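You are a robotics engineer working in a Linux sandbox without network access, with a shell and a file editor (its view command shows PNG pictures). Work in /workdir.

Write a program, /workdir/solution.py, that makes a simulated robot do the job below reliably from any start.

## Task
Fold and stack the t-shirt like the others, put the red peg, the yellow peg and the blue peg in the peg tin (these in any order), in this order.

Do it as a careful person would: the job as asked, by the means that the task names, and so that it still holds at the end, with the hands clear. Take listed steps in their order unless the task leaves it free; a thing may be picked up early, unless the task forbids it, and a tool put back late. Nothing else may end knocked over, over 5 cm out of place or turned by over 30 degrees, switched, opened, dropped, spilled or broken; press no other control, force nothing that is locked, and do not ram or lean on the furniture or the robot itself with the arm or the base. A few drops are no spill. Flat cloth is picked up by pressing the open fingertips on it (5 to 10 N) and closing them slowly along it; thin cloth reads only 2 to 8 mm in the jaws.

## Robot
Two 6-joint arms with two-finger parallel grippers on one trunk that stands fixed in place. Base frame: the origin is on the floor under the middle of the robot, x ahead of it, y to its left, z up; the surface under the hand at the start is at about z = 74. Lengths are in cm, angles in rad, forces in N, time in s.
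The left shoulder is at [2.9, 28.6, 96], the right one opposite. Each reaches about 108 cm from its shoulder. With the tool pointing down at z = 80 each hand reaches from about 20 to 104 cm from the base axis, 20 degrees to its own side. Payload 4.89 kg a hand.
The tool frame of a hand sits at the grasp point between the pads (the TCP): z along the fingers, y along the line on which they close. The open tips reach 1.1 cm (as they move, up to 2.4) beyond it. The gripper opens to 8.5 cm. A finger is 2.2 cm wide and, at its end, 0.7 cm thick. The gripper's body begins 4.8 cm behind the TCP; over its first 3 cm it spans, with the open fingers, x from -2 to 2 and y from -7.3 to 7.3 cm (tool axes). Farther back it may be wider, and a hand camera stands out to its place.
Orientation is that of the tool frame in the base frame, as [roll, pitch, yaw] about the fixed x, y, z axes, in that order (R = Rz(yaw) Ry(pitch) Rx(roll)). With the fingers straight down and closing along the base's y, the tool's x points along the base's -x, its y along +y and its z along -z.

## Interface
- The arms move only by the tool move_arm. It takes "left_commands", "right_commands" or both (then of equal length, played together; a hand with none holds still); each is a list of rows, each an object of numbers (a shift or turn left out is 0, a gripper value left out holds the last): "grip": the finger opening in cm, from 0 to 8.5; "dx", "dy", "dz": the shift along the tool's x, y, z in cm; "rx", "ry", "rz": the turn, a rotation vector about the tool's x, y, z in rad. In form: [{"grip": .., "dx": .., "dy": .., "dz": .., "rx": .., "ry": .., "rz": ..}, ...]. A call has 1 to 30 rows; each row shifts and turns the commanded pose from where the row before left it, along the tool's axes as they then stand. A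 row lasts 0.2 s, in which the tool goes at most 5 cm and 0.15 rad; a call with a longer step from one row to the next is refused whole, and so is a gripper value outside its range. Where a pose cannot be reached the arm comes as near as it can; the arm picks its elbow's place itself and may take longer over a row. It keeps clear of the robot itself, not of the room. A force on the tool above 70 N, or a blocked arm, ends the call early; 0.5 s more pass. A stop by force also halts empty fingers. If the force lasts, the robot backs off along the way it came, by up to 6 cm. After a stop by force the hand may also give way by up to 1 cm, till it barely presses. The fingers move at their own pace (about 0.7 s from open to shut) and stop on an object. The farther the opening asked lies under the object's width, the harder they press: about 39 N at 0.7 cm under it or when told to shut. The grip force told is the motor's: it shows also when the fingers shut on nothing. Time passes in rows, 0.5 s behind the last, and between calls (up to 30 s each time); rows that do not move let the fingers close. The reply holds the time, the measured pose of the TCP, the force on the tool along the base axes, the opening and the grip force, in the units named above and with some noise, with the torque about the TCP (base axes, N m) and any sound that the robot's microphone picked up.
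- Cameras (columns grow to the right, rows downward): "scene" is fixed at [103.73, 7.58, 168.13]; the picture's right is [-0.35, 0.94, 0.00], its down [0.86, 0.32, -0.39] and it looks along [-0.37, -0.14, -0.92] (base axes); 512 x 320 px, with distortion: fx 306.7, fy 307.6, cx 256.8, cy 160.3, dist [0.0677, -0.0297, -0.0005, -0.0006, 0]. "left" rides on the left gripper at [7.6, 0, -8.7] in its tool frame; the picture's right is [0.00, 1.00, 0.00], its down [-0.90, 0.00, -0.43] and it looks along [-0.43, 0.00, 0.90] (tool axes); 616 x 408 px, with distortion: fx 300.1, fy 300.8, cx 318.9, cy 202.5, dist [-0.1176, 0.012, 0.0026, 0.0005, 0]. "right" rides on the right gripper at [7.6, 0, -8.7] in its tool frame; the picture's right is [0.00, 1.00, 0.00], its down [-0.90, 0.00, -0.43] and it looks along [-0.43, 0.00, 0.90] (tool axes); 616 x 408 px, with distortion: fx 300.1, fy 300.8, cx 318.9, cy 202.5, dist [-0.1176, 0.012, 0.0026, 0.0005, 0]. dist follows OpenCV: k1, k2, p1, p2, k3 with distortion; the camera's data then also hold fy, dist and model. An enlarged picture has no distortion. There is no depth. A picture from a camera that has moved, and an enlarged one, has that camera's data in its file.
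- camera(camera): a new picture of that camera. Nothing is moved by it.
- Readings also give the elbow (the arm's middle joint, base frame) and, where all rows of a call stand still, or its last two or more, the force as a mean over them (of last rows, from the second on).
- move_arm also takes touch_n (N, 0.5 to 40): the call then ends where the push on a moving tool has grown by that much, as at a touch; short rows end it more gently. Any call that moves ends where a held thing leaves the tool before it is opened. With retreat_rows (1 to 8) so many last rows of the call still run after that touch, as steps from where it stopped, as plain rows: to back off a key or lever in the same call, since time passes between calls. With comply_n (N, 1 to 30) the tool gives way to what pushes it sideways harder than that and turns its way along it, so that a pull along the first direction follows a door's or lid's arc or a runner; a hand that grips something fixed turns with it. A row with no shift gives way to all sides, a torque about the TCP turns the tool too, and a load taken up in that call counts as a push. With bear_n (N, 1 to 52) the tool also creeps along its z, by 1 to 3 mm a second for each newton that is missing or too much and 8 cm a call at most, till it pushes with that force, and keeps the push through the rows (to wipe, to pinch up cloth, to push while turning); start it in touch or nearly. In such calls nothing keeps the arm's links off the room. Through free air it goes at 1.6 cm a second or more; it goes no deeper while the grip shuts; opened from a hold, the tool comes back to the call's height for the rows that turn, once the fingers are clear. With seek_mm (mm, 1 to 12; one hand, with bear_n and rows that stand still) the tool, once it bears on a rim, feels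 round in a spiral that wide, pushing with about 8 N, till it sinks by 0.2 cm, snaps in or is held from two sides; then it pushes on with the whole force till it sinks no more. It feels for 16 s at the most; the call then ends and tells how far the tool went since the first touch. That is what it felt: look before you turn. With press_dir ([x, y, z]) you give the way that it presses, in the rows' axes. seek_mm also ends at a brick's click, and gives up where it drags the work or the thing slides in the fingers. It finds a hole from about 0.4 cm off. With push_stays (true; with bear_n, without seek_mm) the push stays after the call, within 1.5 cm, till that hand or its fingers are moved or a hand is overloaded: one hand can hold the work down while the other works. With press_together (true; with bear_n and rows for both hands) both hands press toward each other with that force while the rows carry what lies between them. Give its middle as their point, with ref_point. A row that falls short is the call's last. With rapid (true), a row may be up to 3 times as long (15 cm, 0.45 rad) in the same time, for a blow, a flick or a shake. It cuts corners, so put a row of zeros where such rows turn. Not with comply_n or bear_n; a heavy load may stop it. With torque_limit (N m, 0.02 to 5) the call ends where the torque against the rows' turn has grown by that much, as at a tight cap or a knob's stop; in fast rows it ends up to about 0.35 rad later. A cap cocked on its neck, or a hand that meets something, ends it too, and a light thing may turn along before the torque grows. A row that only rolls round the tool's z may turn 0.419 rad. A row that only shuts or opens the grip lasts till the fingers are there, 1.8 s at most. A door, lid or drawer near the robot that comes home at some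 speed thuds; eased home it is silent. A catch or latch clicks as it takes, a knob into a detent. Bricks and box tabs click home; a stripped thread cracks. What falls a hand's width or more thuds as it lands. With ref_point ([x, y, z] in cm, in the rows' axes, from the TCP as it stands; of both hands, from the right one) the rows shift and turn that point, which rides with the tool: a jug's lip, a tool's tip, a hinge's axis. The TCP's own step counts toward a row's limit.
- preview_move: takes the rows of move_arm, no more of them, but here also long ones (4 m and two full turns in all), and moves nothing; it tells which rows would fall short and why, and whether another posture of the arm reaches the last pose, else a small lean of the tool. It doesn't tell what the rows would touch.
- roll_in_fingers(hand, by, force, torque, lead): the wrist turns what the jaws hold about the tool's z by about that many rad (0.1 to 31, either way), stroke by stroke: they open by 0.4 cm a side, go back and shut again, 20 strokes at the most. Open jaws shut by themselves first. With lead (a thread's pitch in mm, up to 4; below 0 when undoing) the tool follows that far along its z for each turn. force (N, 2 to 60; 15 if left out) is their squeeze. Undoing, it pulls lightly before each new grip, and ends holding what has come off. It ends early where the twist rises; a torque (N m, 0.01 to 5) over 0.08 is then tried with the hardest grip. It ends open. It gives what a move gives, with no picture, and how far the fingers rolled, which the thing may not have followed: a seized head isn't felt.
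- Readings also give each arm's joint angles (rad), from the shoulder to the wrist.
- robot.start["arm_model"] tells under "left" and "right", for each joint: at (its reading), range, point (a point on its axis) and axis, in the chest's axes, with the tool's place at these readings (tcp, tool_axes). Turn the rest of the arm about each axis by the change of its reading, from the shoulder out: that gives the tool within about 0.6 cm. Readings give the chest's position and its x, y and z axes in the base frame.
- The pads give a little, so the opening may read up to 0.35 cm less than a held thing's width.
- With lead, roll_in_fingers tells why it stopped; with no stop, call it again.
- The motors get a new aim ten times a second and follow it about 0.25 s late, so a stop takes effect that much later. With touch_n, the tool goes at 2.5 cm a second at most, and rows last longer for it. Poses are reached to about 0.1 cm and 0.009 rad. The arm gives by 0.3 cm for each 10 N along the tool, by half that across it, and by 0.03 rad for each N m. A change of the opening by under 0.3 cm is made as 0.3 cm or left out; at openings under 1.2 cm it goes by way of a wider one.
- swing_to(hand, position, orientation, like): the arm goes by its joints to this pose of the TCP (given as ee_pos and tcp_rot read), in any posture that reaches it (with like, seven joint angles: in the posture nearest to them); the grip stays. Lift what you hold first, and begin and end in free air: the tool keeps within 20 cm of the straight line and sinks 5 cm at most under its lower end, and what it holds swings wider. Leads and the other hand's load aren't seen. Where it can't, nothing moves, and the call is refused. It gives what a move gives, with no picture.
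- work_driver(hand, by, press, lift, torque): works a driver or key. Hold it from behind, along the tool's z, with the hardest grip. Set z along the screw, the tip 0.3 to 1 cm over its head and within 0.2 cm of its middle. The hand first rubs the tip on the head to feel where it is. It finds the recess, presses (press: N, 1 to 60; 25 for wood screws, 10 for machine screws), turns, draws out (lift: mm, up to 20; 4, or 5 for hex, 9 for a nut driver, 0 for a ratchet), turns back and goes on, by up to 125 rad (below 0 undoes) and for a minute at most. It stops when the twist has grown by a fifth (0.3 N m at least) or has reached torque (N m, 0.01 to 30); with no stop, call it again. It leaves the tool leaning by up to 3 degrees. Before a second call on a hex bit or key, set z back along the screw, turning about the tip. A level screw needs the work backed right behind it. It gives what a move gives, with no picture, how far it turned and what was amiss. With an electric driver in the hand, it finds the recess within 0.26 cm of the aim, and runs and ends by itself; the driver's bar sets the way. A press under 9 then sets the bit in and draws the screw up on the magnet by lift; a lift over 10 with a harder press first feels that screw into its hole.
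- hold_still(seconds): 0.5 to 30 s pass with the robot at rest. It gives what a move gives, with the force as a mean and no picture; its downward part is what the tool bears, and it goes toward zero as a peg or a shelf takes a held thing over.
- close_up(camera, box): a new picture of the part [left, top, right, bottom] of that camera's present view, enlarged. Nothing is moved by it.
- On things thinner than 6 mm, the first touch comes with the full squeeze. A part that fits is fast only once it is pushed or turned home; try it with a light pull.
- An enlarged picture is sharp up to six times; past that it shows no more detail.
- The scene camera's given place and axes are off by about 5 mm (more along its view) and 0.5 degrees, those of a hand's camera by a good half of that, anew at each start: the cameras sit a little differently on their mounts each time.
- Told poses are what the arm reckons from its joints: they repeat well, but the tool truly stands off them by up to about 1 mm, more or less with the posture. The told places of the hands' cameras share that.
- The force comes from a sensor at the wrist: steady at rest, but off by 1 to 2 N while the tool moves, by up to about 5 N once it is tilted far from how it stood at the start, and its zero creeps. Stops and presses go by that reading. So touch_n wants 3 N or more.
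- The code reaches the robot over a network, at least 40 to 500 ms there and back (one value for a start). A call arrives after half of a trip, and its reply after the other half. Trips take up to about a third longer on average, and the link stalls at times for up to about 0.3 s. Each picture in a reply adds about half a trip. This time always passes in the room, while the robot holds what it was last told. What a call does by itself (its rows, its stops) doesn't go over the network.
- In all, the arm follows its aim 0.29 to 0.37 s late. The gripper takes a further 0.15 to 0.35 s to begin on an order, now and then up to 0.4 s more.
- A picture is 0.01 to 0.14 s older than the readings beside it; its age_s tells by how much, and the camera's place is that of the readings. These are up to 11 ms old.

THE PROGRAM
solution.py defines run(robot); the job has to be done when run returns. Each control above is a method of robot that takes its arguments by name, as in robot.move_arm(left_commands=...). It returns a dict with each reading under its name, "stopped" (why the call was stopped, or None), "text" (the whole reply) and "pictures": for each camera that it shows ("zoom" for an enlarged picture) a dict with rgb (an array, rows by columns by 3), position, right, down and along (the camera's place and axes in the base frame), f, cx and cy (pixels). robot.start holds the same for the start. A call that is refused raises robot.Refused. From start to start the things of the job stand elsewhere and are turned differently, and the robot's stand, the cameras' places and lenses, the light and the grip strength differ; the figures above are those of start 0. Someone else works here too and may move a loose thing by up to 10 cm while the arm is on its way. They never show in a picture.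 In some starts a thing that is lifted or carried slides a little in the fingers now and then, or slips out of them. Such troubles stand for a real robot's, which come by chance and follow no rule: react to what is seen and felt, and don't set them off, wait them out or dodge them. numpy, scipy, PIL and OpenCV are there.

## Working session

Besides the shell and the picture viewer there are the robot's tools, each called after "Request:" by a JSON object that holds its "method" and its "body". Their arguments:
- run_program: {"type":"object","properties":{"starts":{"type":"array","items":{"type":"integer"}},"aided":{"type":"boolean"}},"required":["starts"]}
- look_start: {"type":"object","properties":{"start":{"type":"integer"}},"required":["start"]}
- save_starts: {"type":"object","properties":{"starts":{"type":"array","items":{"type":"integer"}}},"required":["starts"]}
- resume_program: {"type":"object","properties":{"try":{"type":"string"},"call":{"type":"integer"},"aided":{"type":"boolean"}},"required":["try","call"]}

Start 0 reads:
clock: 0.0
left_ee_pos: [57.69, 16.14, 108.67]
left_tcp_rot: [3.142, 0.0, -3.141]
left_ft_force: [0.0, 0.0, 0.0]
left_ft_torque: [0.0, 0.0, 0.0]
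left_finger_gap: 8.53
left_grip_force: 0.1
left_joint angles: [0.23, 0.175, 0.0, 1.524, 1.696, 1.571, 0.229]
left_elbow: [12.99, 39.6, 137.89]
right_ee_pos: [63.89, -28.54, 110.79]
right_tcp_rot: [-3.142, 0.0, -3.141]
right_ft_force: [0.0, 0.0, 0.0]
right_ft_torque: [0.0, 0.0, 0.0]
right_finger_gap: 8.53
right_grip_force: 0.0
right_joint angles: [0.002, 0.209, 0.0, 1.428, 1.635, 1.571, 0.002]
right_elbow: [14.81, -41.31, 137.59]
chest position: [-0.0, -0.01, 95.99]
chest axes: [[1.0, 0.0, 0.0], [0.0, 1.0, 0.0], [0.0, 0.0, 1.0]]
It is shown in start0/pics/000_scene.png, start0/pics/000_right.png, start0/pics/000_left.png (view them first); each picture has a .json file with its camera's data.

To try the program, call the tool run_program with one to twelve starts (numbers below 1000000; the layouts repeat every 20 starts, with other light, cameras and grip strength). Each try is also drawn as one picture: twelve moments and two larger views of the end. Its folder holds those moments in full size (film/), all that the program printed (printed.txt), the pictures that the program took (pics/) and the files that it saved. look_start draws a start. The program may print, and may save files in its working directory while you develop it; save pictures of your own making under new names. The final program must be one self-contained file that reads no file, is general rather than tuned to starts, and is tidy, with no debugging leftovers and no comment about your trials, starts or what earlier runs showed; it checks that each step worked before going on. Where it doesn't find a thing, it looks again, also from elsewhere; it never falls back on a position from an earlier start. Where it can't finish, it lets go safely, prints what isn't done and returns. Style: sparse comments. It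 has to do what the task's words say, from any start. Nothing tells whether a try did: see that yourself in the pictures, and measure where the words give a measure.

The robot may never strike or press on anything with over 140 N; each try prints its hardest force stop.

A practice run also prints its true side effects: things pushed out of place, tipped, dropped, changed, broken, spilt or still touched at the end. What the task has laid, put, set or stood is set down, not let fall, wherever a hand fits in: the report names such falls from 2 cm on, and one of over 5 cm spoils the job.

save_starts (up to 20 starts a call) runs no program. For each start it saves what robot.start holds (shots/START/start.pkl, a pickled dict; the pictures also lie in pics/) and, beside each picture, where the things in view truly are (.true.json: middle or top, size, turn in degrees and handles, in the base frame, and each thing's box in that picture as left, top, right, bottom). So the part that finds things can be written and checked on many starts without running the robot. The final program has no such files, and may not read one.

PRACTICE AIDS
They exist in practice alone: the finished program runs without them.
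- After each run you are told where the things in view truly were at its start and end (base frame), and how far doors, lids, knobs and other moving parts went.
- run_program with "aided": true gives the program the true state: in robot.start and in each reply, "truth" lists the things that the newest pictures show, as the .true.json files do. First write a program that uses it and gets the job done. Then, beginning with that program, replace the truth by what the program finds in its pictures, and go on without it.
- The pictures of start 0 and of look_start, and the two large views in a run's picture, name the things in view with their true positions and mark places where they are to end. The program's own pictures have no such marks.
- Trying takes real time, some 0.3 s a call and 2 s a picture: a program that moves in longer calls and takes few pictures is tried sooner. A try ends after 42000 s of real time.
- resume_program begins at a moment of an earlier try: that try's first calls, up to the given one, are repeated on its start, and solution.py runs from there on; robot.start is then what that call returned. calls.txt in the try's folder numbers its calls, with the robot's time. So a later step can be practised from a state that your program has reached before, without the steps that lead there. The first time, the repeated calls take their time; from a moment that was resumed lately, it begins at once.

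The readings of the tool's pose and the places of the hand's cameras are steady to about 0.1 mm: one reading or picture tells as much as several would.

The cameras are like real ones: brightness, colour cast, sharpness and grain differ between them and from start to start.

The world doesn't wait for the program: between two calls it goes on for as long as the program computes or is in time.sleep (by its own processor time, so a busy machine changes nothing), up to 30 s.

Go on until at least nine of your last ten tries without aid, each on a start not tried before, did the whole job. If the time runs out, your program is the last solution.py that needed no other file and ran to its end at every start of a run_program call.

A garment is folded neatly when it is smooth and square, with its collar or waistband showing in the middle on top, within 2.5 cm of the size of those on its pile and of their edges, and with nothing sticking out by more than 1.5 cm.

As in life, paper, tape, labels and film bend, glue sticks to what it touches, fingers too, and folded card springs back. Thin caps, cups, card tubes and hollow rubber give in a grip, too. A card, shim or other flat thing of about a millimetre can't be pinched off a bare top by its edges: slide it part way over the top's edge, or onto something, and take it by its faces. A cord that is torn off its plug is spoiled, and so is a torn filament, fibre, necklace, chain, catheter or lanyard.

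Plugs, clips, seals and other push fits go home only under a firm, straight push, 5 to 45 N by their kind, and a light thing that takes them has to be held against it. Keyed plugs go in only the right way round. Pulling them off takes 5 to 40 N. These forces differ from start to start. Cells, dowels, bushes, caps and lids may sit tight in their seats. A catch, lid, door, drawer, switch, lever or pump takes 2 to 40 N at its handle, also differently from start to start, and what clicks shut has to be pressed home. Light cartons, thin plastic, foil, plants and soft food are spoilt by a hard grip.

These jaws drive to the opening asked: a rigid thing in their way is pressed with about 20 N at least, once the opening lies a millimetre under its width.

```bash
cd /workdir; ls -laR . | head -50; cat start0/pics/*.json; nproc; free -g; python3 -c "import cv2, numpy, scipy; print(cv2.__version__, numpy.__version__, scipy.__version__)"; pip list 2>/dev/null
```

```text
.:
total 16
drwxr-xr-x  4 agent agent 4096 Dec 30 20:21 .
drwxr-xr-x 22 root  root  4096 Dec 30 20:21 ..
drwxr-xr-x  2 agent agent 4096 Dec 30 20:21 pics
drwxr-xr-x  3 agent agent 4096 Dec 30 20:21 start0

./pics:
total 8
drwxr-xr-x 2 agent agent 4096 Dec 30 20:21 .
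drwxr-xr-x 4 agent agent 4096 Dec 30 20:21 ..

./start0:
total 12
drwxr-xr-x 3 agent agent 4096 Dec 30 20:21 .
drwxr-xr-x 4 agent agent 4096 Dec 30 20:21 ..
drwxr-xr-x 2 agent agent 4096 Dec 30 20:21 pics

./start0/pics:
total 924
drwxr-xr-x 2 agent agent   4096 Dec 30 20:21 .
drwxr-xr-x 3 agent agent   4096 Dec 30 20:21 ..
-rw-r--r-- 1 agent agent    269 Jan  1  1970 000_left.json
-rw-r--r-- 1 agent agent 323927 Jan  1  1970 000_left.png
-rw-r--r-- 1 agent agent    273 Jan  1  1970 000_right.json
-rw-r--r-- 1 agent agent 329883 Jan  1  1970 000_right.png
-rw-r--r-- 1 agent agent    276 Jan  1  1970 000_scene.json
-rw-r--r-- 1 agent agent 265761 Jan  1  1970 000_scene.png
{"position": [50.08, 16.25, 117.35], "right": [0.0004, 1.0, -0.0025], "down": [0.903, 0.0007, 0.4296], "along": [0.4296, -0.0024, -0.903], "f": 300.1, "cx": 318.9, "cy": 202.5, "fy": 300.8, "dist": [-0.1176, 0.012, 0.0026, 0.0005, 0], "model": "radial", "age_s": 0.032}{"position": [56.23, -28.53, 119.51], "right": [-0.0001, 1.0, -0.0023], "down": [0.9031, 0.0012, 0.4296], "along": [0.4296, -0.0019, -0.9031], "f": 300.1, "cx": 318.9, "cy": 202.5, "fy": 300.8, "dist": [-0.1176, 0.012, 0.0026, 0.0005, 0], "model": "radial", "age_s": 0.047}{"position": [103.73, 7.58, 168.13], "right": [-0.3484, 0.9373, 0.0], "down": [0.8625, 0.3206, -0.3917], "along": [-0.3671, -0.1365, -0.9201], "f": 306.7, "cx": 256.8, "cy": 160.3, "fy": 307.6, "dist": [0.0677, -0.0297, -0.0005, -0.0006, 0], "model": "radial", "age_s": 0.074}2
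               total        used        free      shared  buff/cache   available
Mem:               3           0           3           0           0           3
Swap:              0           0           0
4.12.0 2.3.5 1.16.1
```

View /workdir/start0/pics/000_scene.png

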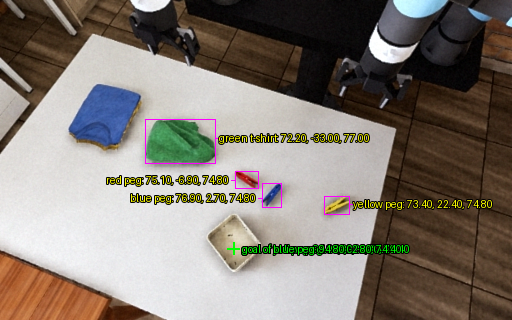

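View /workdir/start0/pics/000_right.png

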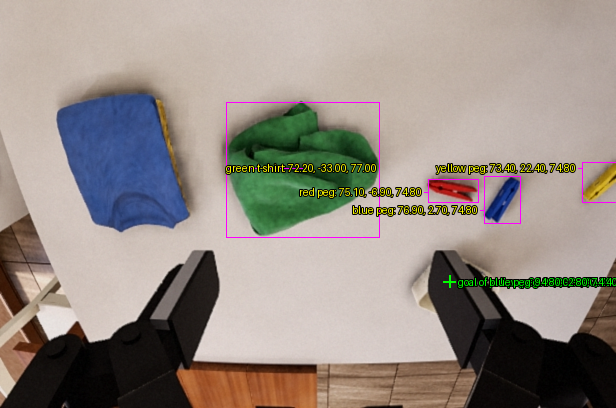

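View /workdir/start0/pics/000_left.png

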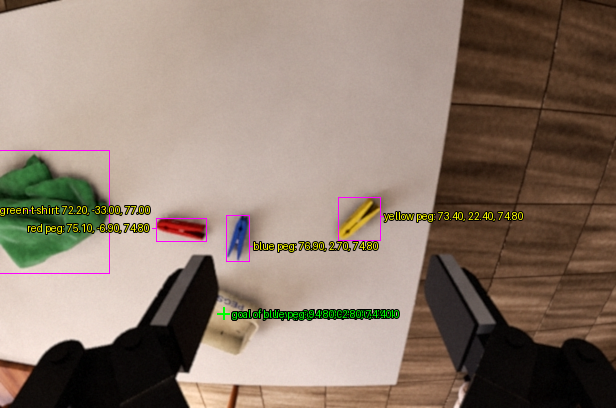

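Request:
{"method": "save_starts", "body": {"starts": [0,1,2,3,4,5,6,7,8,9,10,11,12,13,14,15,16,17,18,19]}}

```text
shots/0: start.pkl, pics/000_scene.true.json, pics/000_right.true.json, pics/000_left.true.json
shots/1: start.pkl, pics/000_scene.true.json, pics/000_right.true.json, pics/000_left.true.json
shots/2: start.pkl, pics/000_scene.true.json, pics/000_right.true.json, pics/000_left.true.json
shots/3: start.pkl, pics/000_scene.true.json, pics/000_right.true.json, pics/000_left.true.json
shots/4: start.pkl, pics/000_scene.true.json, pics/000_right.true.json, pics/000_left.true.json
shots/5: start.pkl, pics/000_scene.true.json, pics/000_right.true.json, pics/000_left.true.json
shots/6: start.pkl, pics/000_scene.true.json, pics/000_right.true.json, pics/000_left.true.json
shots/7: start.pkl, pics/000_scene.true.json, pics/000_right.true.json, pics/000_left.true.json
shots/8: start.pkl, pics/000_scene.true.json, pics/000_right.true.json, pics/000_left.true.json
shots/9: start.pkl, pics/000_scene.true.json, pics/000_right.true.json, pics/000_left.true.json
shots/10: start.pkl, pics/000_scene.true.json, pics/000_right.true.json, pics/000_left.true.json
shots/11: start.pkl, pics/000_scene.true.json, pics/000_right.true.json, pics/000_left.true.json
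shots/12: start.pkl, pics/000_scene.true.json, pics/000_right.true.json, pics/000_left.true.json
shots/13: start.pkl, pics/000_scene.true.json, pics/000_right.true.json, pics/000_left.true.json
shots/14: start.pkl, pics/000_scene.true.json, pics/000_right.true.json, pics/000_left.true.json
shots/15: start.pkl, pics/000_scene.true.json, pics/000_right.true.json, pics/000_left.true.json
shots/16: start.pkl, pics/000_scene.true.json, pics/000_right.true.json, pics/000_left.true.json
shots/17: start.pkl, pics/000_scene.true.json, pics/000_right.true.json, pics/000_left.true.json
shots/18: start.pkl, pics/000_scene.true.json, pics/000_right.true.json, pics/000_left.true.json
shots/19: start.pkl, pics/000_scene.true.json, pics/000_right.true.json, pics/000_left.true.json
```

Request:
{"method": "look_start", "body": {"start": 1}}

```text
clock: 0.0
left_ee_pos: [65.98, 31.35, 102.9]
left_tcp_rot: [-3.142, 0.0, -3.142]
left_ft_force: [0.0, 0.0, 0.0]
left_ft_torque: [0.0, 0.0, 0.0]
left_finger_gap: 8.53
left_grip_force: 0.0
left_joint angles: [-0.045, 0.274, 0.0, 1.552, 1.824, 1.571, -0.045]
left_elbow: [17.48, 41.81, 136.9]
right_ee_pos: [60.6, -13.85, 106.04]
right_tcp_rot: [-3.141, 0.0, 3.141]
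right_ft_force: [0.0, 0.0, 0.0]
right_ft_torque: [0.0, 0.0, 0.0]
right_finger_gap: 8.53
right_grip_force: 0.1
right_joint angles: [0.257, 0.269, 0.0, 1.473, 1.744, 1.571, 0.255]
right_elbow: [16.79, -38.5, 137.0]
chest position: [-0.02, -0.01, 96.0]
chest axes: [[1.0, 0.0, 0.0], [0.0, 1.0, 0.0], [0.0, 0.0, 1.0]]
pictures: runs/002_start1/pics/000_scene.png, runs/002_start1/pics/000_right.png, runs/002_start1/pics/000_left.png
```

```bash
cd /workdir; ls; ls shots/0 shots/0/pics; cat shots/0/pics/000_scene.true.json; echo; python3 -c "
import pickle
d=pickle.load(open('shots/0/start.pkl','rb'))
for k,v in d.items():
    if k=='pictures':
        for c,p in v.items(): print(c,{a:(b.shape if hasattr(b,'shape') else b) for a,b in p.items()})
    else: print(k,':',v)
"
```

```text
pics
runs
shots
start0
shots/0:
pics
start.pkl

shots/0/pics:
000_left.json
000_left.png
000_left.true.json
000_right.json
000_right.png
000_right.true.json
000_scene.json
000_scene.png
000_scene.true.json
{"time_s": 0.0, "things": [{"name": "green t-shirt", "centre": [72.2, -33.0, 77.0], "corners": [[73.6, -20.2, 75.8], [61.5, -31.2, 74.2], [67.2, -41.5, 77.5], [81.0, -37.8, 78.9]], "top_z": 81.8, "own_corners": [[68.6, -32.3, 74.1], [68.8, -26.4, 74.2], [67.4, -30.3, 76.3], [75.6, -32.5, 74.1]], "lies_open": 0.21, "neck": [74.8, -26.2, 74.3], "box": [145, 119, 215, 163]}, {"name": "red peg", "centre": [75.1, -6.9, 74.8], "size": [8.0, 2.1, 1.6], "yaw": 78.0, "tilt": 0, "foot_top_z": [74.0, 75.6], "box": [235, 171, 258, 188]}, {"name": "tin", "top": [94.8, -2.8, 74.4], "size": [12.4, 10.4], "yaw": -119.0}, {"name": "yellow peg", "centre": [73.4, 22.4, 74.8], "size": [8.0, 2.1, 1.6], "yaw": 138.0, "tilt": 0, "foot_top_z": [74.0, 75.6], "box": [324, 196, 349, 214]}, {"name": "blue peg", "centre": [76.9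, 2.7, 74.8], "size": [8.0, 2.1, 1.6], "yaw": -19.0, "tilt": 0, "foot_top_z": [74.0, 75.6], "box": [262, 183, 281, 207]}]}
stopped : None
text : clock: 0.0
left_ee_pos: [57.69, 16.14, 108.67]
left_tcp_rot: [3.142, 0.0, -3.141]
left_ft_force: [0.0, 0.0, 0.0]
left_ft_torque: [0.0, 0.0, 0.0]
left_finger_gap: 8.53
left_grip_force: 0.1
left_joint angles: [0.23, 0.175, 0.0, 1.524, 1.696, 1.571, 0.229]
left_elbow: [12.99, 39.6, 137.89]
right_ee_pos: [63.89, -28.54, 110.79]
right_tcp_rot: [-3.142, 0.0, -3.141]
right_ft_force: [0.0, 0.0, 0.0]
right_ft_torque: [0.0, 0.0, 0.0]
right_finger_gap: 8.53
right_grip_force: 0.0
right_joint angles: [0.002, 0.209, 0.0, 1.428, 1.635, 1.571, 0.002]
right_elbow: [14.81, -41.31, 137.59]
chest position: [-0.0, -0.01, 95.99]
chest axes: [[1.0, 0.0, 0.0], [0.0, 1.0, 0.0], [0.0, 0.0, 1.0]]
clock : 0.0
left_ee_pos : [57.69, 16.14, 108.67]
left_tcp_rot : [3.142, 0.0, -3.141]
left_ft_force : [0.0, 0.0, 0.0]
left_ft_torque : [0.0, 0.0, 0.0]
left_finger_gap : 8.53
left_grip_force : 0.1
left_joint angles : [0.23, 0.175, 0.0, 1.524, 1.696, 1.571, 0.229]
left_elbow : [12.99, 39.6, 137.89]
right_ee_pos : [63.89, -28.54, 110.79]
right_tcp_rot : [-3.142, 0.0, -3.141]
right_ft_force : [0.0, 0.0, 0.0]
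right_ft_torque : [0.0, 0.0, 0.0]
right_finger_gap : 8.53
right_grip_force : 0.0
right_joint angles : [0.002, 0.209, 0.0, 1.428, 1.635, 1.571, 0.002]
right_elbow : [14.81, -41.31, 137.59]
chest position : [-0.0, -0.01, 95.99]
chest axes : [[1.0, 0.0, 0.0], [0.0, 1.0, 0.0], [0.0, 0.0, 1.0]]
scene {'position': (3,), 'right': (3,), 'down': (3,), 'along': (3,), 'f': 306.7, 'cx': 256.8, 'cy': 160.3, 'fy': 307.6, 'dist': (5,), 'model': 'radial', 'age_s': 0.074, 'rgb': (320, 512, 3)}
right {'position': (3,), 'right': (3,), 'down': (3,), 'along': (3,), 'f': 300.1, 'cx': 318.9, 'cy': 202.5, 'fy': 300.8, 'dist': (5,), 'model': 'radial', 'age_s': 0.047, 'rgb': (408, 616, 3)}
left {'position': (3,), 'right': (3,), 'down': (3,), 'along': (3,), 'f': 300.1, 'cx': 318.9, 'cy': 202.5, 'fy': 300.8, 'dist': (5,), 'model': 'radial', 'age_s': 0.032, 'rgb': (408, 616, 3)}
arm_model : {'left': {'at': [0.22969, 0.17418, 0.0, 1.52367, 1.69716, 1.5708, 0.22899], 'range': [[-2.96706, 2.96706], [-1.65806, 1.95477], [0.0, 0.0], [0.03491, 2.86234], [-1.15192, 4.76475], [-2.96706, 2.96706], [-3.05433, 3.05433]], 'point': [[6.0, 42.0, 0.0], [2.86, 28.56, 0.0], [2.86, 28.56, 0.0], [13.01, 39.64, 41.86], [50.87, 30.79, 36.89], [47.98, 18.42, 36.89], [57.71, 16.15, 26.89]], 'axis': [[0.0, 0.0, -1.0], [0.2277, 0.9737, 0.0], [0.0, 0.0, 0.0], [0.2277, 0.9737, 0.0], [-0.2277, -0.9737, 0.0], [0.9737, -0.2277, -0.0006], [0.0006, -0.0001, 1.0]], 'slides': [False, False, False, False, False, False, False], 'tcp': [57.71, 16.15, 12.68], 'tool_axes': [[-1.0, 0.0006, 0.0006], [0.0006, 1.0, 0.0001], [-0.0006, 0.0001, -1.0]]}, 'right': {'at': [0.00087, 0.20892, 0.0, 1.42733, 1.6359, 1.57045, 0.00087], 'range': [[-2.96706, 2.96706], [-1.65806, 1.95477], [0.0, 0.0], [0.03491, 2.86234], [-1.15192, 4.76475], [-2.96706, 2.96706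], [-3.05433, 3.05433]], 'point': [[6.0, -42.0, 0.0], [5.99, -28.2, 0.0], [5.99, -28.2, 0.0], [14.81, -41.29, 41.58], [53.93, -41.26, 39.01], [53.92, -28.56, 39.01], [63.91, -28.54, 29.01]], 'axis': [[0.0, 0.0, 1.0], [-0.0009, 1.0, 0.0], [0.0, 0.0, 0.0], [-0.0009, 1.0, 0.0], [0.0009, -1.0, 0.0], [-1.0, -0.0009, 0.0004], [-0.0004, 0.0004, -1.0]], 'slides': [False, False, False, False, False, False, False], 'tcp': [63.91, -28.54, 14.8], 'tool_axes': [[-1.0, 0.0, 0.0004], [0.0, 1.0, 0.0004], [-0.0004, 0.0004, -1.0]]}}
```

```bash
cd /workdir; mkdir -p v; python3 -c "
import pickle,numpy as np,cv2
ims=[]
for s in range(20):
    d=pickle.load(open(f'shots/{s}/start.pkl','rb'))
    im=d['pictures']['scene']['rgb'][...,::-1].copy()
    cv2.putText(im,str(s),(5,25),0,0.9,(0,0,255),2)
    ims.append(im)
for k in range(2):
    a=ims[k*10:k*10+10]+[np.zeros_like(ims[0])]*2
    cv2.imwrite(f'v/scenes{k}.png',np.vstack([np.hstack(a[i*3:i*3+3]) for i in range(4)]))
"
```

```text
(no output)
```

View /workdir/v/scenes0.png

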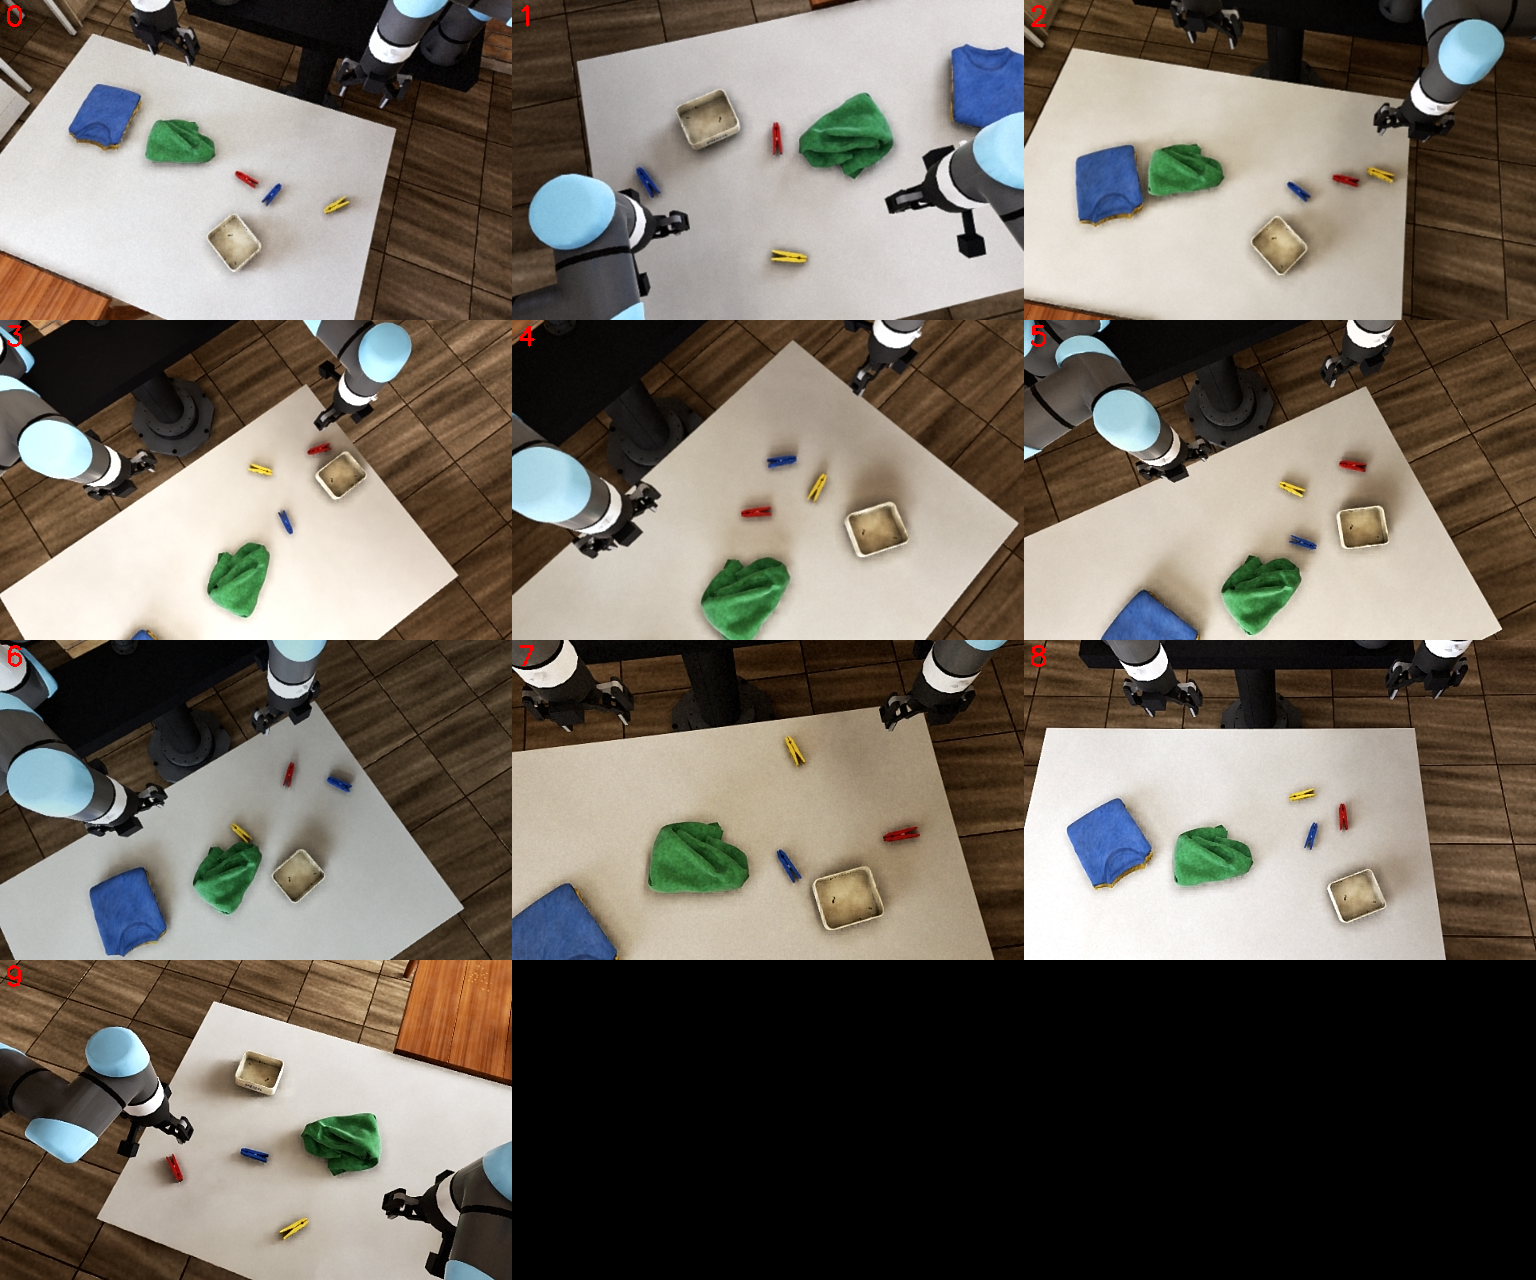

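View /workdir/v/scenes1.png

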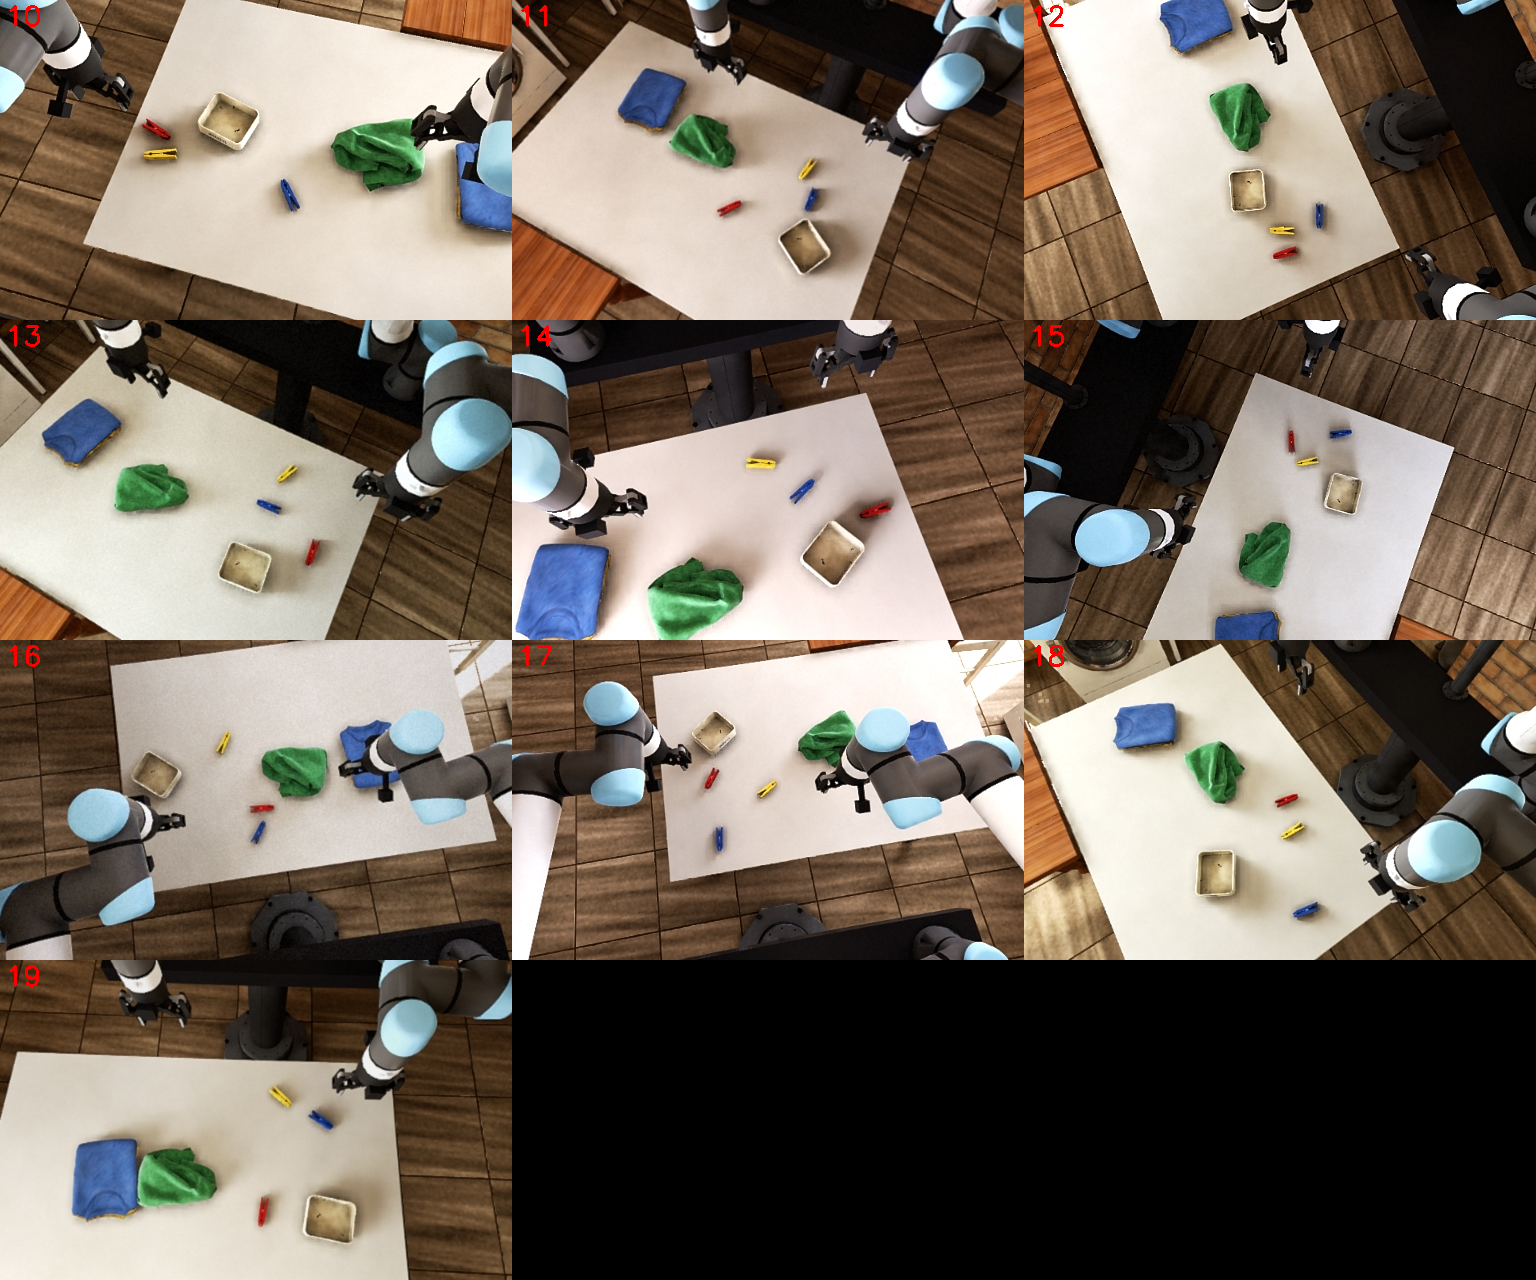

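```bash
cd /workdir; python3 -c "
import json,pickle
for s in range(20):
    d=pickle.load(open(f'shots/{s}/start.pkl','rb'))
    t=json.load(open(f'shots/{s}/pics/000_scene.true.json'))
    print('==',s,d['left_ee_pos'],d['right_ee_pos'],d['pictures']['scene']['position'], d['chest position'])
    for x in t['things']:
        x.pop('box',None)
        print('  ',list(x.values()))
"
```

```text
== 0 [57.69, 16.14, 108.67] [63.89, -28.54, 110.79] [103.73   7.58 168.13] [-0.0, -0.01, 95.99]
   ['green t-shirt', [72.2, -33.0, 77.0], [[73.6, -20.2, 75.8], [61.5, -31.2, 74.2], [67.2, -41.5, 77.5], [81.0, -37.8, 78.9]], 81.8, [[68.6, -32.3, 74.1], [68.8, -26.4, 74.2], [67.4, -30.3, 76.3], [75.6, -32.5, 74.1]], 0.21, [74.8, -26.2, 74.3]]
   ['red peg', [75.1, -6.9, 74.8], [8.0, 2.1, 1.6], 78.0, 0, [74.0, 75.6]]
   ['tin', [94.8, -2.8, 74.4], [12.4, 10.4], -119.0]
   ['yellow peg', [73.4, 22.4, 74.8], [8.0, 2.1, 1.6], 138.0, 0, [74.0, 75.6]]
   ['blue peg', [76.9, 2.7, 74.8], [8.0, 2.1, 1.6], -19.0, 0, [74.0, 75.6]]
== 1 [65.98, 31.35, 102.9] [60.6, -13.85, 106.04] [ 54.52  12.6  174.27] [-0.02, -0.01, 96.0]
   ['green t-shirt', [82.7, -13.8, 77.0], [[84.5, -1.1, 75.8], [72.0, -11.7, 74.2], [77.4, -22.2, 77.5], [91.3, -18.9, 79.0]], 81.8, [[79.1, -13.0, 74.1], [79.5, -7.1, 74.2], [78.0, -11.0, 76.3], [86.1, -13.5, 74.1]], 0.21, [85.4, -7.2, 74.3]]
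   ['red peg', [86.4, 4.2, 74.8], [8.0, 2.1, 1.6], 170.0, 0, [74.0, 75.6]]
   ['tin', [94.6, 19.6, 74.4], [12.4, 10.4], -79.0]
   ['yellow peg', [57.9, 8.3, 74.8], [8.0, 2.1, 1.6], 70.0, 0, [74.0, 75.6]]
   ['blue peg', [83.1, 37.1, 74.8], [8.0, 2.1, 1.6], -158.0, 0, [74.0, 75.6]]
   ['peg tin', [94.6, 19.6, 76.2], [13.0, 11.0, 4.5], -79.0, 0, [74.0, 78.5]]
== 2 [68.51, 37.96, 105.26] [55.5, -7.58, 110.8] [103.41  17.34 172.78] [0.01, -0.0, 95.99]
   ['green t-shirt', [78.3, -19.5, 77.0], [[80.0, -6.7, 75.8], [67.6, -17.6, 74.2], [73.1, -28.0, 77.5], [87.0, -24.5, 78.9]], 81.8, [[74.7, -18.7, 74.1], [75.0, -12.8, 74.2], [73.6, -16.8, 76.3], [81.7, -19.1, 74.1]], 0.21, [81.0, -12.8, 74.3]]
   ['red peg', [71.5, 31.1, 74.8], [8.0, 2.1, 1.6], 85.0, 0, [74.0, 75.6]]
   ['tin', [94.5, 14.5, 74.4], [12.4, 10.4], -126.0]
   ['yellow peg', [67.8, 41.4, 74.8], [8.0, 2.1, 1.6], 78.0, 0, [74.0, 75.6]]
   ['blue peg', [77.5, 17.3, 74.8], [8.0, 2.1, 1.6], 61.0, 0, [74.0, 75.6]]
== 3 [69.04, 33.62, 103.48] [53.87, -15.43, 105.71] [ 79.88   0.3  177.42] [0.0, -0.02, 96.0]
   ['green t-shirt', [90.2, -12.9, 77.0], [[89.0, -0.1, 75.8], [79.4, -13.5, 74.2], [87.2, -22.4, 77.5], [99.8, -15.8, 79.0]], 81.8, [[86.6, -13.0, 74.1], [85.5, -7.2, 74.2], [85.0, -11.3, 76.3], [93.5, -11.8, 74.1]], 0.21, [91.3, -5.8, 74.3]]
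   ['red peg', [71.1, 34.0, 74.8], [8.0, 2.1, 1.6], 71.0, 0, [74.0, 75.6]]
   ['tin', [82.3, 33.8, 74.4], [12.4, 10.4], -88.0]
   ['yellow peg', [65.1, 13.7, 74.8], [8.0, 2.1, 1.6], -141.0, 0, [74.0, 75.6]]
   ['blue peg', [84.3, 10.2, 74.8], [8.0, 2.1, 1.6], 168.0, 0, [74.0, 75.6]]
   ['peg tin', [82.3, 33.8, 76.2], [13.0, 11.0, 4.5], -88.0, 0, [74.0, 78.5]]
== 4 [70.15, 34.24, 102.05] [59.16, -21.25, 106.7] [ 84.19 -12.03 175.76] [-0.01, 0.0, 96.01]
   ['green t-shirt', [81.6, -18.6, 77.0], [[86.3, -6.6, 75.8], [71.7, -14.2, 74.2], [74.6, -25.6, 77.5], [88.9, -25.4, 78.9]], 81.8, [[78.3, -17.0, 74.1], [80.0, -11.3, 74.2], [77.7, -14.8, 76.3], [85.0, -19.0, 74.1]], 0.21, [85.8, -12.7, 74.3]]
   ['red peg', [68.6, -0.5, 74.8], [8.0, 2.1, 1.6], 50.0, 0, [74.0, 75.6]]
   ['tin', [93.9, 17.3, 74.4], [12.4, 10.4], -119.0]
   ['yellow peg', [75.8, 15.8, 74.8], [8.0, 2.1, 1.6], -76.0, 0, [74.0, 75.6]]
   ['blue peg', [63.7, 14.6, 74.8], [8.0, 2.1, 1.6], -126.0, 0, [74.0, 75.6]]
   ['peg tin', [93.9, 17.3, 76.2], [13.0, 11.0, 4.5], -119.0, 0, [74.0, 78.5]]
== 5 [50.94, 23.48, 106.14] [53.09, -18.16, 101.38] [ 77.16  -5.61 175.04] [-0.02, -0.0, 96.01]
   ['green t-shirt', [87.6, -17.6, 77.0], [[89.3, -4.9, 75.8], [76.9, -15.6, 74.2], [82.3, -26.1, 77.5], [96.2, -22.6, 79.0]], 81.8, [[84.0, -16.8, 74.1], [84.3, -10.9, 74.2], [82.9, -14.8, 76.3], [91.0, -17.3, 74.1]], 0.21, [90.3, -10.9, 74.3]]
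   ['red peg', [66.1, 23.8, 74.8], [8.0, 2.1, 1.6], 55.0, 0, [74.0, 75.6]]
   ['tin', [83.6, 17.5, 74.4], [12.4, 10.4], -108.0]
   ['yellow peg', [64.6, 3.9, 74.8], [8.0, 2.1, 1.6], 43.0, 0, [74.0, 75.6]]
   ['blue peg', [80.5, 0.1, 74.8], [8.0, 2.1, 1.6], -133.0, 0, [74.0, 75.6]]
== 6 [52.23, 20.4, 110.22] [53.73, -16.15, 108.46] [ 7.4020e+01 -1.1000e-01  1.7183e+02] [0.0, 0.01, 96.01]
   ['green t-shirt', [74.6, -11.4, 77.0], [[74.5, 1.5, 75.8], [63.7, -11.1, 74.2], [70.7, -20.5, 77.5], [83.9, -15.0, 79.0]], 81.8, [[70.9, -11.1, 74.1], [70.4, -5.3, 74.2], [69.5, -9.3, 76.3], [77.9, -10.5, 74.1]], 0.21, [76.3, -4.3, 74.3]]
   ['red peg', [57.2, 23.0, 74.8], [8.0, 2.1, 1.6], -47.0, 0, [74.0, 75.6]]
   ['tin', [85.3, 7.6, 74.4], [12.4, 10.4], -82.0]
   ['yellow peg', [65.1, -0.4, 74.8], [8.0, 2.1, 1.6], 16.0, 0, [74.0, 75.6]]
   ['blue peg', [68.4, 35.0, 74.8], [8.0, 2.1, 1.6], 32.0, 0, [74.0, 75.6]]
   ['folded blue t-shirt', [67.3, -40.4, 77.1], [18.9, 22.9, 2.1], -99.0, 0, [76.1, 78.2]]
   ['folded yellow t-shirt', [68.2, -41.9, 75.0], [18.9, 22.9, 2.1], -102.0, 0, [73.8, 76.2]]
== 7 [57.78, 40.28, 100.69] [53.94, -15.2, 108.28] [ 91.1    9.17 171.2 ] [0.01, 0.01, 96.02]
   ['green t-shirt', [73.2, -7.1, 77.0], [[64.6, -0.5, 74.2], [64.8, -12.3, 77.5], [78.7, -15.5, 78.9], [80.5, 3.5, 75.8]], 81.8, [[70.4, -4.8, 74.1], [73.4, 0.3, 74.2], [70.3, -2.5, 76.3], [76.4, -8.3, 74.1]], 0.21, [78.7, -2.3, 74.3]]
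   ['red peg', [73.7, 41.6, 74.8], [8.0, 2.1, 1.6], 94.0, 0, [74.0, 75.6]]
   ['tin', [86.2, 26.3, 74.4], [12.4, 10.4], -82.0]
   ['yellow peg', [49.2, 20.4, 74.8], [8.0, 2.1, 1.6], 17.0, 0, [74.0, 75.6]]
   ['blue peg', [77.2, 14.6, 74.8], [8.0, 2.1, 1.6], 24.0, 0, [74.0, 75.6]]
   ['peg tin', [86.2, 26.3, 76.2], [13.0, 11.0, 4.5], -82.0, 0, [74.0, 78.5]]
== 8 [51.48, 40.28, 110.64] [54.58, -12.6, 108.92] [ 96.64  12.09 176.14] [-0.02, -0.0, 96.0]
   ['green t-shirt', [82.3, -10.5, 77.0], [[86.1, 1.8, 75.8], [72.1, -6.8, 74.2], [75.8, -18.0, 77.5], [90.0, -16.8, 79.0]], 81.8, [[78.9, -9.1, 74.1], [80.2, -3.4, 74.2], [78.1, -7.0, 76.3], [85.7, -10.7, 74.1]], 0.21, [86.1, -4.3, 74.3]]
   ['red peg', [69.8, 29.8, 74.8], [8.0, 2.1, 1.6], 1.0, 0, [74.0, 75.6]]
   ['tin', [92.7, 31.8, 74.4], [12.4, 10.4], -70.0]
   ['yellow peg', [63.0, 17.6, 74.8], [8.0, 2.1, 1.6], 104.0, 0, [74.0, 75.6]]
   ['blue peg', [75.6, 20.2, 74.8], [8.0, 2.1, 1.6], -18.0, 0, [74.0, 75.6]]
== 9 [58.68, 17.96, 103.92] [56.79, -33.39, 110.45] [ 36.5  -10.79 175.41] [0.01, -0.0, 96.0]
   ['green t-shirt', [83.2, -22.7, 77.0], [[83.7, -9.8, 75.8], [72.3, -21.7, 74.2], [78.8, -31.6, 77.5], [92.2, -26.9, 78.9]], 81.8, [[79.5, -22.2, 74.1], [79.3, -16.3, 74.2], [78.2, -20.3, 76.3], [86.5, -22.0, 74.1]], 0.21, [85.3, -15.8, 74.3]]
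   ['red peg', [59.0, 21.0, 74.8], [8.0, 2.1, 1.6], 47.0, 0, [74.0, 75.6]]
   ['tin', [95.8, 9.2, 74.4], [12.4, 10.4], -90.0]
   ['yellow peg', [55.0, -15.4, 74.8], [8.0, 2.1, 1.6], 140.0, 0, [74.0, 75.6]]
   ['blue peg', [70.3, 1.5, 74.8], [8.0, 2.1, 1.6], -87.0, 0, [74.0, 75.6]]
== 10 [59.06, 24.65, 102.3] [61.26, -37.92, 109.87] [ 27.03 -15.25 170.86] [-0.02, -0.0, 96.01]
   ['green t-shirt', [75.2, -35.3, 77.0], [[76.7, -22.5, 75.8], [64.5, -33.5, 74.2], [70.2, -43.8, 77.5], [84.0, -40.1, 78.9]], 81.8, [[71.6, -34.6, 74.1], [71.8, -28.7, 74.2], [70.4, -32.6, 76.3], [78.6, -34.8, 74.1]], 0.21, [77.8, -28.5, 74.3]]
   ['red peg', [66.6, 23.1, 74.8], [8.0, 2.1, 1.6], 72.0, 0, [74.0, 75.6]]
   ['tin', [73.1, 5.4, 74.4], [12.4, 10.4], -105.0]
   ['yellow peg', [60.3, 19.9, 74.8], [8.0, 2.1, 1.6], -72.0, 0, [74.0, 75.6]]
   ['blue peg', [58.3, -14.3, 74.8], [8.0, 2.1, 1.6], -143.0, 0, [74.0, 75.6]]
   ['peg tin', [73.1, 5.4, 76.2], [13.0, 11.0, 4.5], -105.0, 0, [74.0, 78.5]]
   ['folded blue t-shirt', [73.1, -61.1, 77.1], [18.9, 22.9, 2.1], -84.0, 0, [76.1, 78.2]]
   ['folded yellow t-shirt', [74.5, -61.4, 75.0], [18.9, 22.9, 2.1], -86.0, 0, [73.8, 76.2]]
== 11 [61.29, 21.86, 103.04] [59.65, -25.72, 100.97] [100.44   9.49 172.07] [-0.01, -0.0, 96.0]
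   ['green t-shirt', [72.2, -31.1, 77.0], [[77.0, -19.1, 75.8], [62.3, -26.6, 74.2], [65.1, -38.0, 77.5], [79.4, -38.0, 78.9]], 81.8, [[68.9, -29.4, 74.1], [70.7, -23.8, 74.2], [68.3, -27.3, 76.3], [75.6, -31.5, 74.1]], 0.21, [76.4, -25.2, 74.3]]
   ['red peg', [87.7, -11.1, 74.8], [8.0, 2.1, 1.6], -36.0, 0, [74.0, 75.6]]
   ['tin', [87.8, 14.9, 74.4], [12.4, 10.4], -119.0]
   ['yellow peg', [64.4, 5.5, 74.8], [8.0, 2.1, 1.6], 170.0, 0, [74.0, 75.6]]
   ['blue peg', [73.3, 10.8, 74.8], [8.0, 2.1, 1.6], -177.0, 0, [74.0, 75.6]]
   ['folded blue t-shirt', [66.3, -54.4, 77.1], [18.9, 22.9, 2.1], -84.0, 0, [76.1, 78.2]]
   ['peg tin', [87.8, 14.9, 76.2], [13.0, 11.0, 4.5], -119.0, 0, [74.0, 78.5]]
   ['folded yellow t-shirt', [67.6, -54.7, 75.0], [18.9, 22.9, 2.1], -86.0, 0, [73.8, 76.2]]
== 12 [57.09, 29.86, 108.58] [65.41, -32.3, 104.67] [ 75.8   -0.32 174.52] [-0.01, 0.02, 96.01]
   ['green t-shirt', [80.6, -27.8, 77.0], [[85.7, -16.0, 75.8], [70.9, -23.0, 74.2], [73.3, -34.5, 77.5], [87.6, -34.9, 79.0]], 81.8, [[77.4, -26.1, 74.1], [79.3, -20.5, 74.2], [76.8, -23.9, 76.3], [84.0, -28.4, 74.1]], 0.21, [85.0, -22.1, 74.3]]
   ['red peg', [85.0, 21.4, 74.8], [8.0, 2.1, 1.6], 172.0, 0, [74.0, 75.6]]
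   ['tin', [87.9, -2.3, 74.4], [12.4, 10.4], -108.0]
   ['yellow peg', [82.9, 14.3, 74.8], [8.0, 2.1, 1.6], 156.0, 0, [74.0, 75.6]]
   ['blue peg', [69.7, 14.9, 74.8], [8.0, 2.1, 1.6], -115.0, 0, [74.0, 75.6]]
   ['folded blue t-shirt', [81.5, -62.3, 77.1], [18.9, 22.9, 2.1], -90.0, 0, [76.1, 78.2]]
== 13 [67.02, 43.65, 108.08] [64.37, -17.53, 106.95] [ 96.97  29.76 168.01] [0.0, -0.0, 96.0]
   ['green t-shirt', [81.9, -17.5, 77.0], [[79.8, -4.8, 75.8], [71.0, -18.7, 74.2], [79.3, -27.1, 77.5], [91.6, -19.8, 78.9]], 81.8, [[78.2, -17.8, 74.1], [76.8, -12.1, 74.2], [76.5, -16.2, 76.3], [85.0, -16.2, 74.1]], 0.21, [82.5, -10.3, 74.3]]
   ['red peg', [74.8, 37.5, 74.8], [8.0, 2.1, 1.6], -175.0, 0, [74.0, 75.6]]
   ['tin', [88.1, 22.0, 74.4], [12.4, 10.4], -82.0]
   ['yellow peg', [55.0, 19.7, 74.8], [8.0, 2.1, 1.6], 160.0, 0, [74.0, 75.6]]
   ['blue peg', [68.0, 19.4, 74.8], [8.0, 2.1, 1.6], 95.0, 0, [74.0, 75.6]]
   ['folded blue t-shirt', [74.5, -48.5, 77.1], [18.9, 22.9, 2.1], -100.0, 0, [76.1, 78.2]]
   ['peg tin', [88.1, 22.0, 76.2], [13.0, 11.0, 4.5], -82.0, 0, [74.0, 78.5]]
== 14 [53.39, 17.09, 109.12] [67.35, -31.69, 101.49] [ 90.06  -7.94 170.72] [0.01, -0.01, 96.0]
   ['green t-shirt', [84.2, -26.1, 77.0], [[86.8, -13.5, 75.8], [73.7, -23.4, 74.2], [78.5, -34.2, 77.5], [92.5, -31.6, 78.9]], 81.8, [[80.7, -25.1, 74.1], [81.4, -19.2, 74.2], [79.7, -23.0, 76.3], [87.6, -26.0, 74.1]], 0.21, [87.4, -19.6, 74.3]]
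   ['red peg', [74.0, 25.1, 74.8], [8.0, 2.1, 1.6], 94.0, 0, [74.0, 75.6]]
   ['tin', [81.9, 10.6, 74.4], [12.4, 10.4], -54.0]
   ['yellow peg', [53.7, -0.5, 74.8], [8.0, 2.1, 1.6], -109.0, 0, [74.0, 75.6]]
   ['blue peg', [64.0, 8.5, 74.8], [8.0, 2.1, 1.6], -60.0, 0, [74.0, 75.6]]
   ['folded blue t-shirt', [74.3, -53.3, 77.1], [18.9, 22.9, 2.1], -108.0, 0, [76.1, 78.2]]
   ['folded yellow t-shirt', [75.0, -54.2, 75.0], [18.9, 22.9, 2.1], -110.0, 0, [73.8, 76.2]]
   ['peg tin', [81.9, 10.6, 76.2], [13.0, 11.0, 4.5], -54.0, 0, [74.0, 78.5]]
== 15 [65.95, 30.46, 105.82] [51.76, -21.48, 107.33] [ 71.64  -7.72 173.28] [0.01, -0.0, 95.99]
   ['green t-shirt', [74.0, -28.1, 77.0], [[78.6, -16.0, 75.8], [64.1, -23.7, 74.2], [67.0, -35.1, 77.5], [81.3, -34.9, 79.0]], 81.8, [[70.7, -26.5, 74.1], [72.4, -20.8, 74.2], [70.1, -24.3, 76.3], [77.4, -28.5, 74.1]], 0.21, [78.2, -22.2, 74.3]]
   ['red peg', [67.2, 14.7, 74.8], [8.0, 2.1, 1.6], -67.0, 0, [74.0, 75.6]]
   ['tin', [91.7, 3.2, 74.4], [12.4, 10.4], -84.0]
   ['yellow peg', [75.5, 9.6, 74.8], [8.0, 2.1, 1.6], 33.0, 0, [74.0, 75.6]]
   ['blue peg', [83.4, 24.4, 74.8], [8.0, 2.1, 1.6], -150.0, 0, [74.0, 75.6]]
== 16 [56.38, 35.1, 108.37] [63.52, -16.91, 101.93] [ 48.2   12.94 183.69] [0.0, 0.0, 96.01]
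   ['green t-shirt', [72.0, -5.2, 77.0], [[63.8, 1.9, 74.2], [63.2, -9.9, 77.5], [76.9, -13.9, 79.0], [79.9, 4.9, 75.8]], 81.8, [[69.3, -2.7, 74.1], [72.5, 2.2, 74.2], [69.3, -0.4, 76.3], [75.1, -6.6, 74.1]], 0.21, [77.7, -0.8, 74.3]]
   ['red peg', [61.1, 9.3, 74.8], [8.0, 2.1, 1.6], 86.0, 0, [74.0, 75.6]]
   ['tin', [77.2, 42.6, 74.4], [12.4, 10.4], 50.0]
   ['yellow peg', [85.6, 18.8, 74.8], [8.0, 2.1, 1.6], 148.0, 0, [74.0, 75.6]]
   ['blue peg', [53.4, 11.6, 74.8], [8.0, 2.1, 1.6], 146.0, 0, [74.0, 75.6]]
   ['folded blue t-shirt', [73.9, -29.8, 77.1], [18.9, 22.9, 2.1], -86.0, 0, [76.1, 78.2]]
   ['folded yellow t-shirt', [75.2, -30.3, 75.0], [18.9, 22.9, 2.1], -89.0, 0, [73.8, 76.2]]
   ['peg tin', [77.2, 42.6, 76.2], [13.0, 11.0, 4.5], 50.0, 0, [74.0, 78.5]]
== 17 [64.96, 24.31, 105.97] [52.82, -18.77, 106.43] [ 31.59   3.84 179.84] [-0.01, 0.0, 96.01]
   ['green t-shirt', [80.2, -29.1, 77.0], [[81.3, -16.3, 75.8], [69.4, -27.7, 74.2], [75.4, -37.8, 77.5], [89.1, -33.7, 78.9]], 81.8, [[76.6, -28.5, 74.1], [76.6, -22.6, 74.2], [75.3, -26.6, 76.3], [83.6, -28.6, 74.1]], 0.21, [82.5, -22.3, 74.3]]
   ['red peg', [72.7, 17.3, 74.8], [8.0, 2.1, 1.6], -33.0, 0, [74.0, 75.6]]
   ['tin', [89.6, 14.0, 74.4], [12.4, 10.4], -52.0]
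   ['yellow peg', [65.4, -1.9, 74.8], [8.0, 2.1, 1.6], 120.0, 0, [74.0, 75.6]]
   ['blue peg', [50.6, 17.2, 74.8], [8.0, 2.1, 1.6], -6.0, 0, [74.0, 75.6]]
   ['peg tin', [89.6, 14.0, 76.2], [13.0, 11.0, 4.5], -52.0, 0, [74.0, 78.5]]
== 18 [64.99, 36.67, 102.98] [53.91, -15.23, 109.42] [ 87.69  33.1  170.68] [-0.0, 0.0, 96.0]
   ['green t-shirt', [80.7, -23.1, 77.0], [[86.4, -11.6, 75.8], [71.2, -17.9, 74.2], [73.1, -29.5, 77.5], [87.4, -30.6, 79.0]], 81.8, [[77.6, -21.2, 74.1], [79.7, -15.8, 74.2], [77.1, -19.0, 76.3], [84.1, -23.8, 74.1]], 0.2, [85.4, -17.6, 74.3]]
   ['red peg', [65.5, 0.6, 74.8], [8.0, 2.1, 1.6], -10.0, 0, [74.0, 75.6]]
   ['tin', [97.0, 9.5, 74.4], [12.4, 10.4], -120.0]
   ['yellow peg', [70.0, 10.8, 74.8], [8.0, 2.1, 1.6], 180.0, 0, [74.0, 75.6]]
   ['blue peg', [80.1, 33.0, 74.8], [8.0, 2.1, 1.6], 167.0, 0, [74.0, 75.6]]
== 19 [64.67, 22.27, 100.23] [50.27, -24.77, 104.76] [ 95.83  -1.36 177.76] [-0.02, 0.01, 96.0]
   ['green t-shirt', [84.1, -26.4, 77.0], [[88.7, -14.4, 75.9], [74.2, -22.1, 74.2], [77.1, -33.5, 77.5], [91.4, -33.2, 78.8]], 81.8, [[80.8, -24.9, 74.1], [82.5, -19.2, 74.2], [80.1, -22.7, 76.3], [87.5, -26.8, 74.1]], 0.21, [88.3, -20.5, 74.2]]
   ['red peg', [92.1, 0.4, 74.8], [8.0, 2.1, 1.6], 173.0, 0, [74.0, 75.6]]
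   ['tin', [93.4, 18.8, 74.4], [12.4, 10.4], -99.0]
   ['yellow peg', [57.3, 5.0, 74.8], [8.0, 2.1, 1.6], -132.0, 0, [74.0, 75.6]]
   ['blue peg', [64.5, 17.5, 74.8], [8.0, 2.1, 1.6], -125.0, 0, [74.0, 75.6]]
   ['peg tin', [93.4, 18.8, 76.2], [13.0, 11.0, 4.5], -99.0, 0, [74.0, 78.5]]
```

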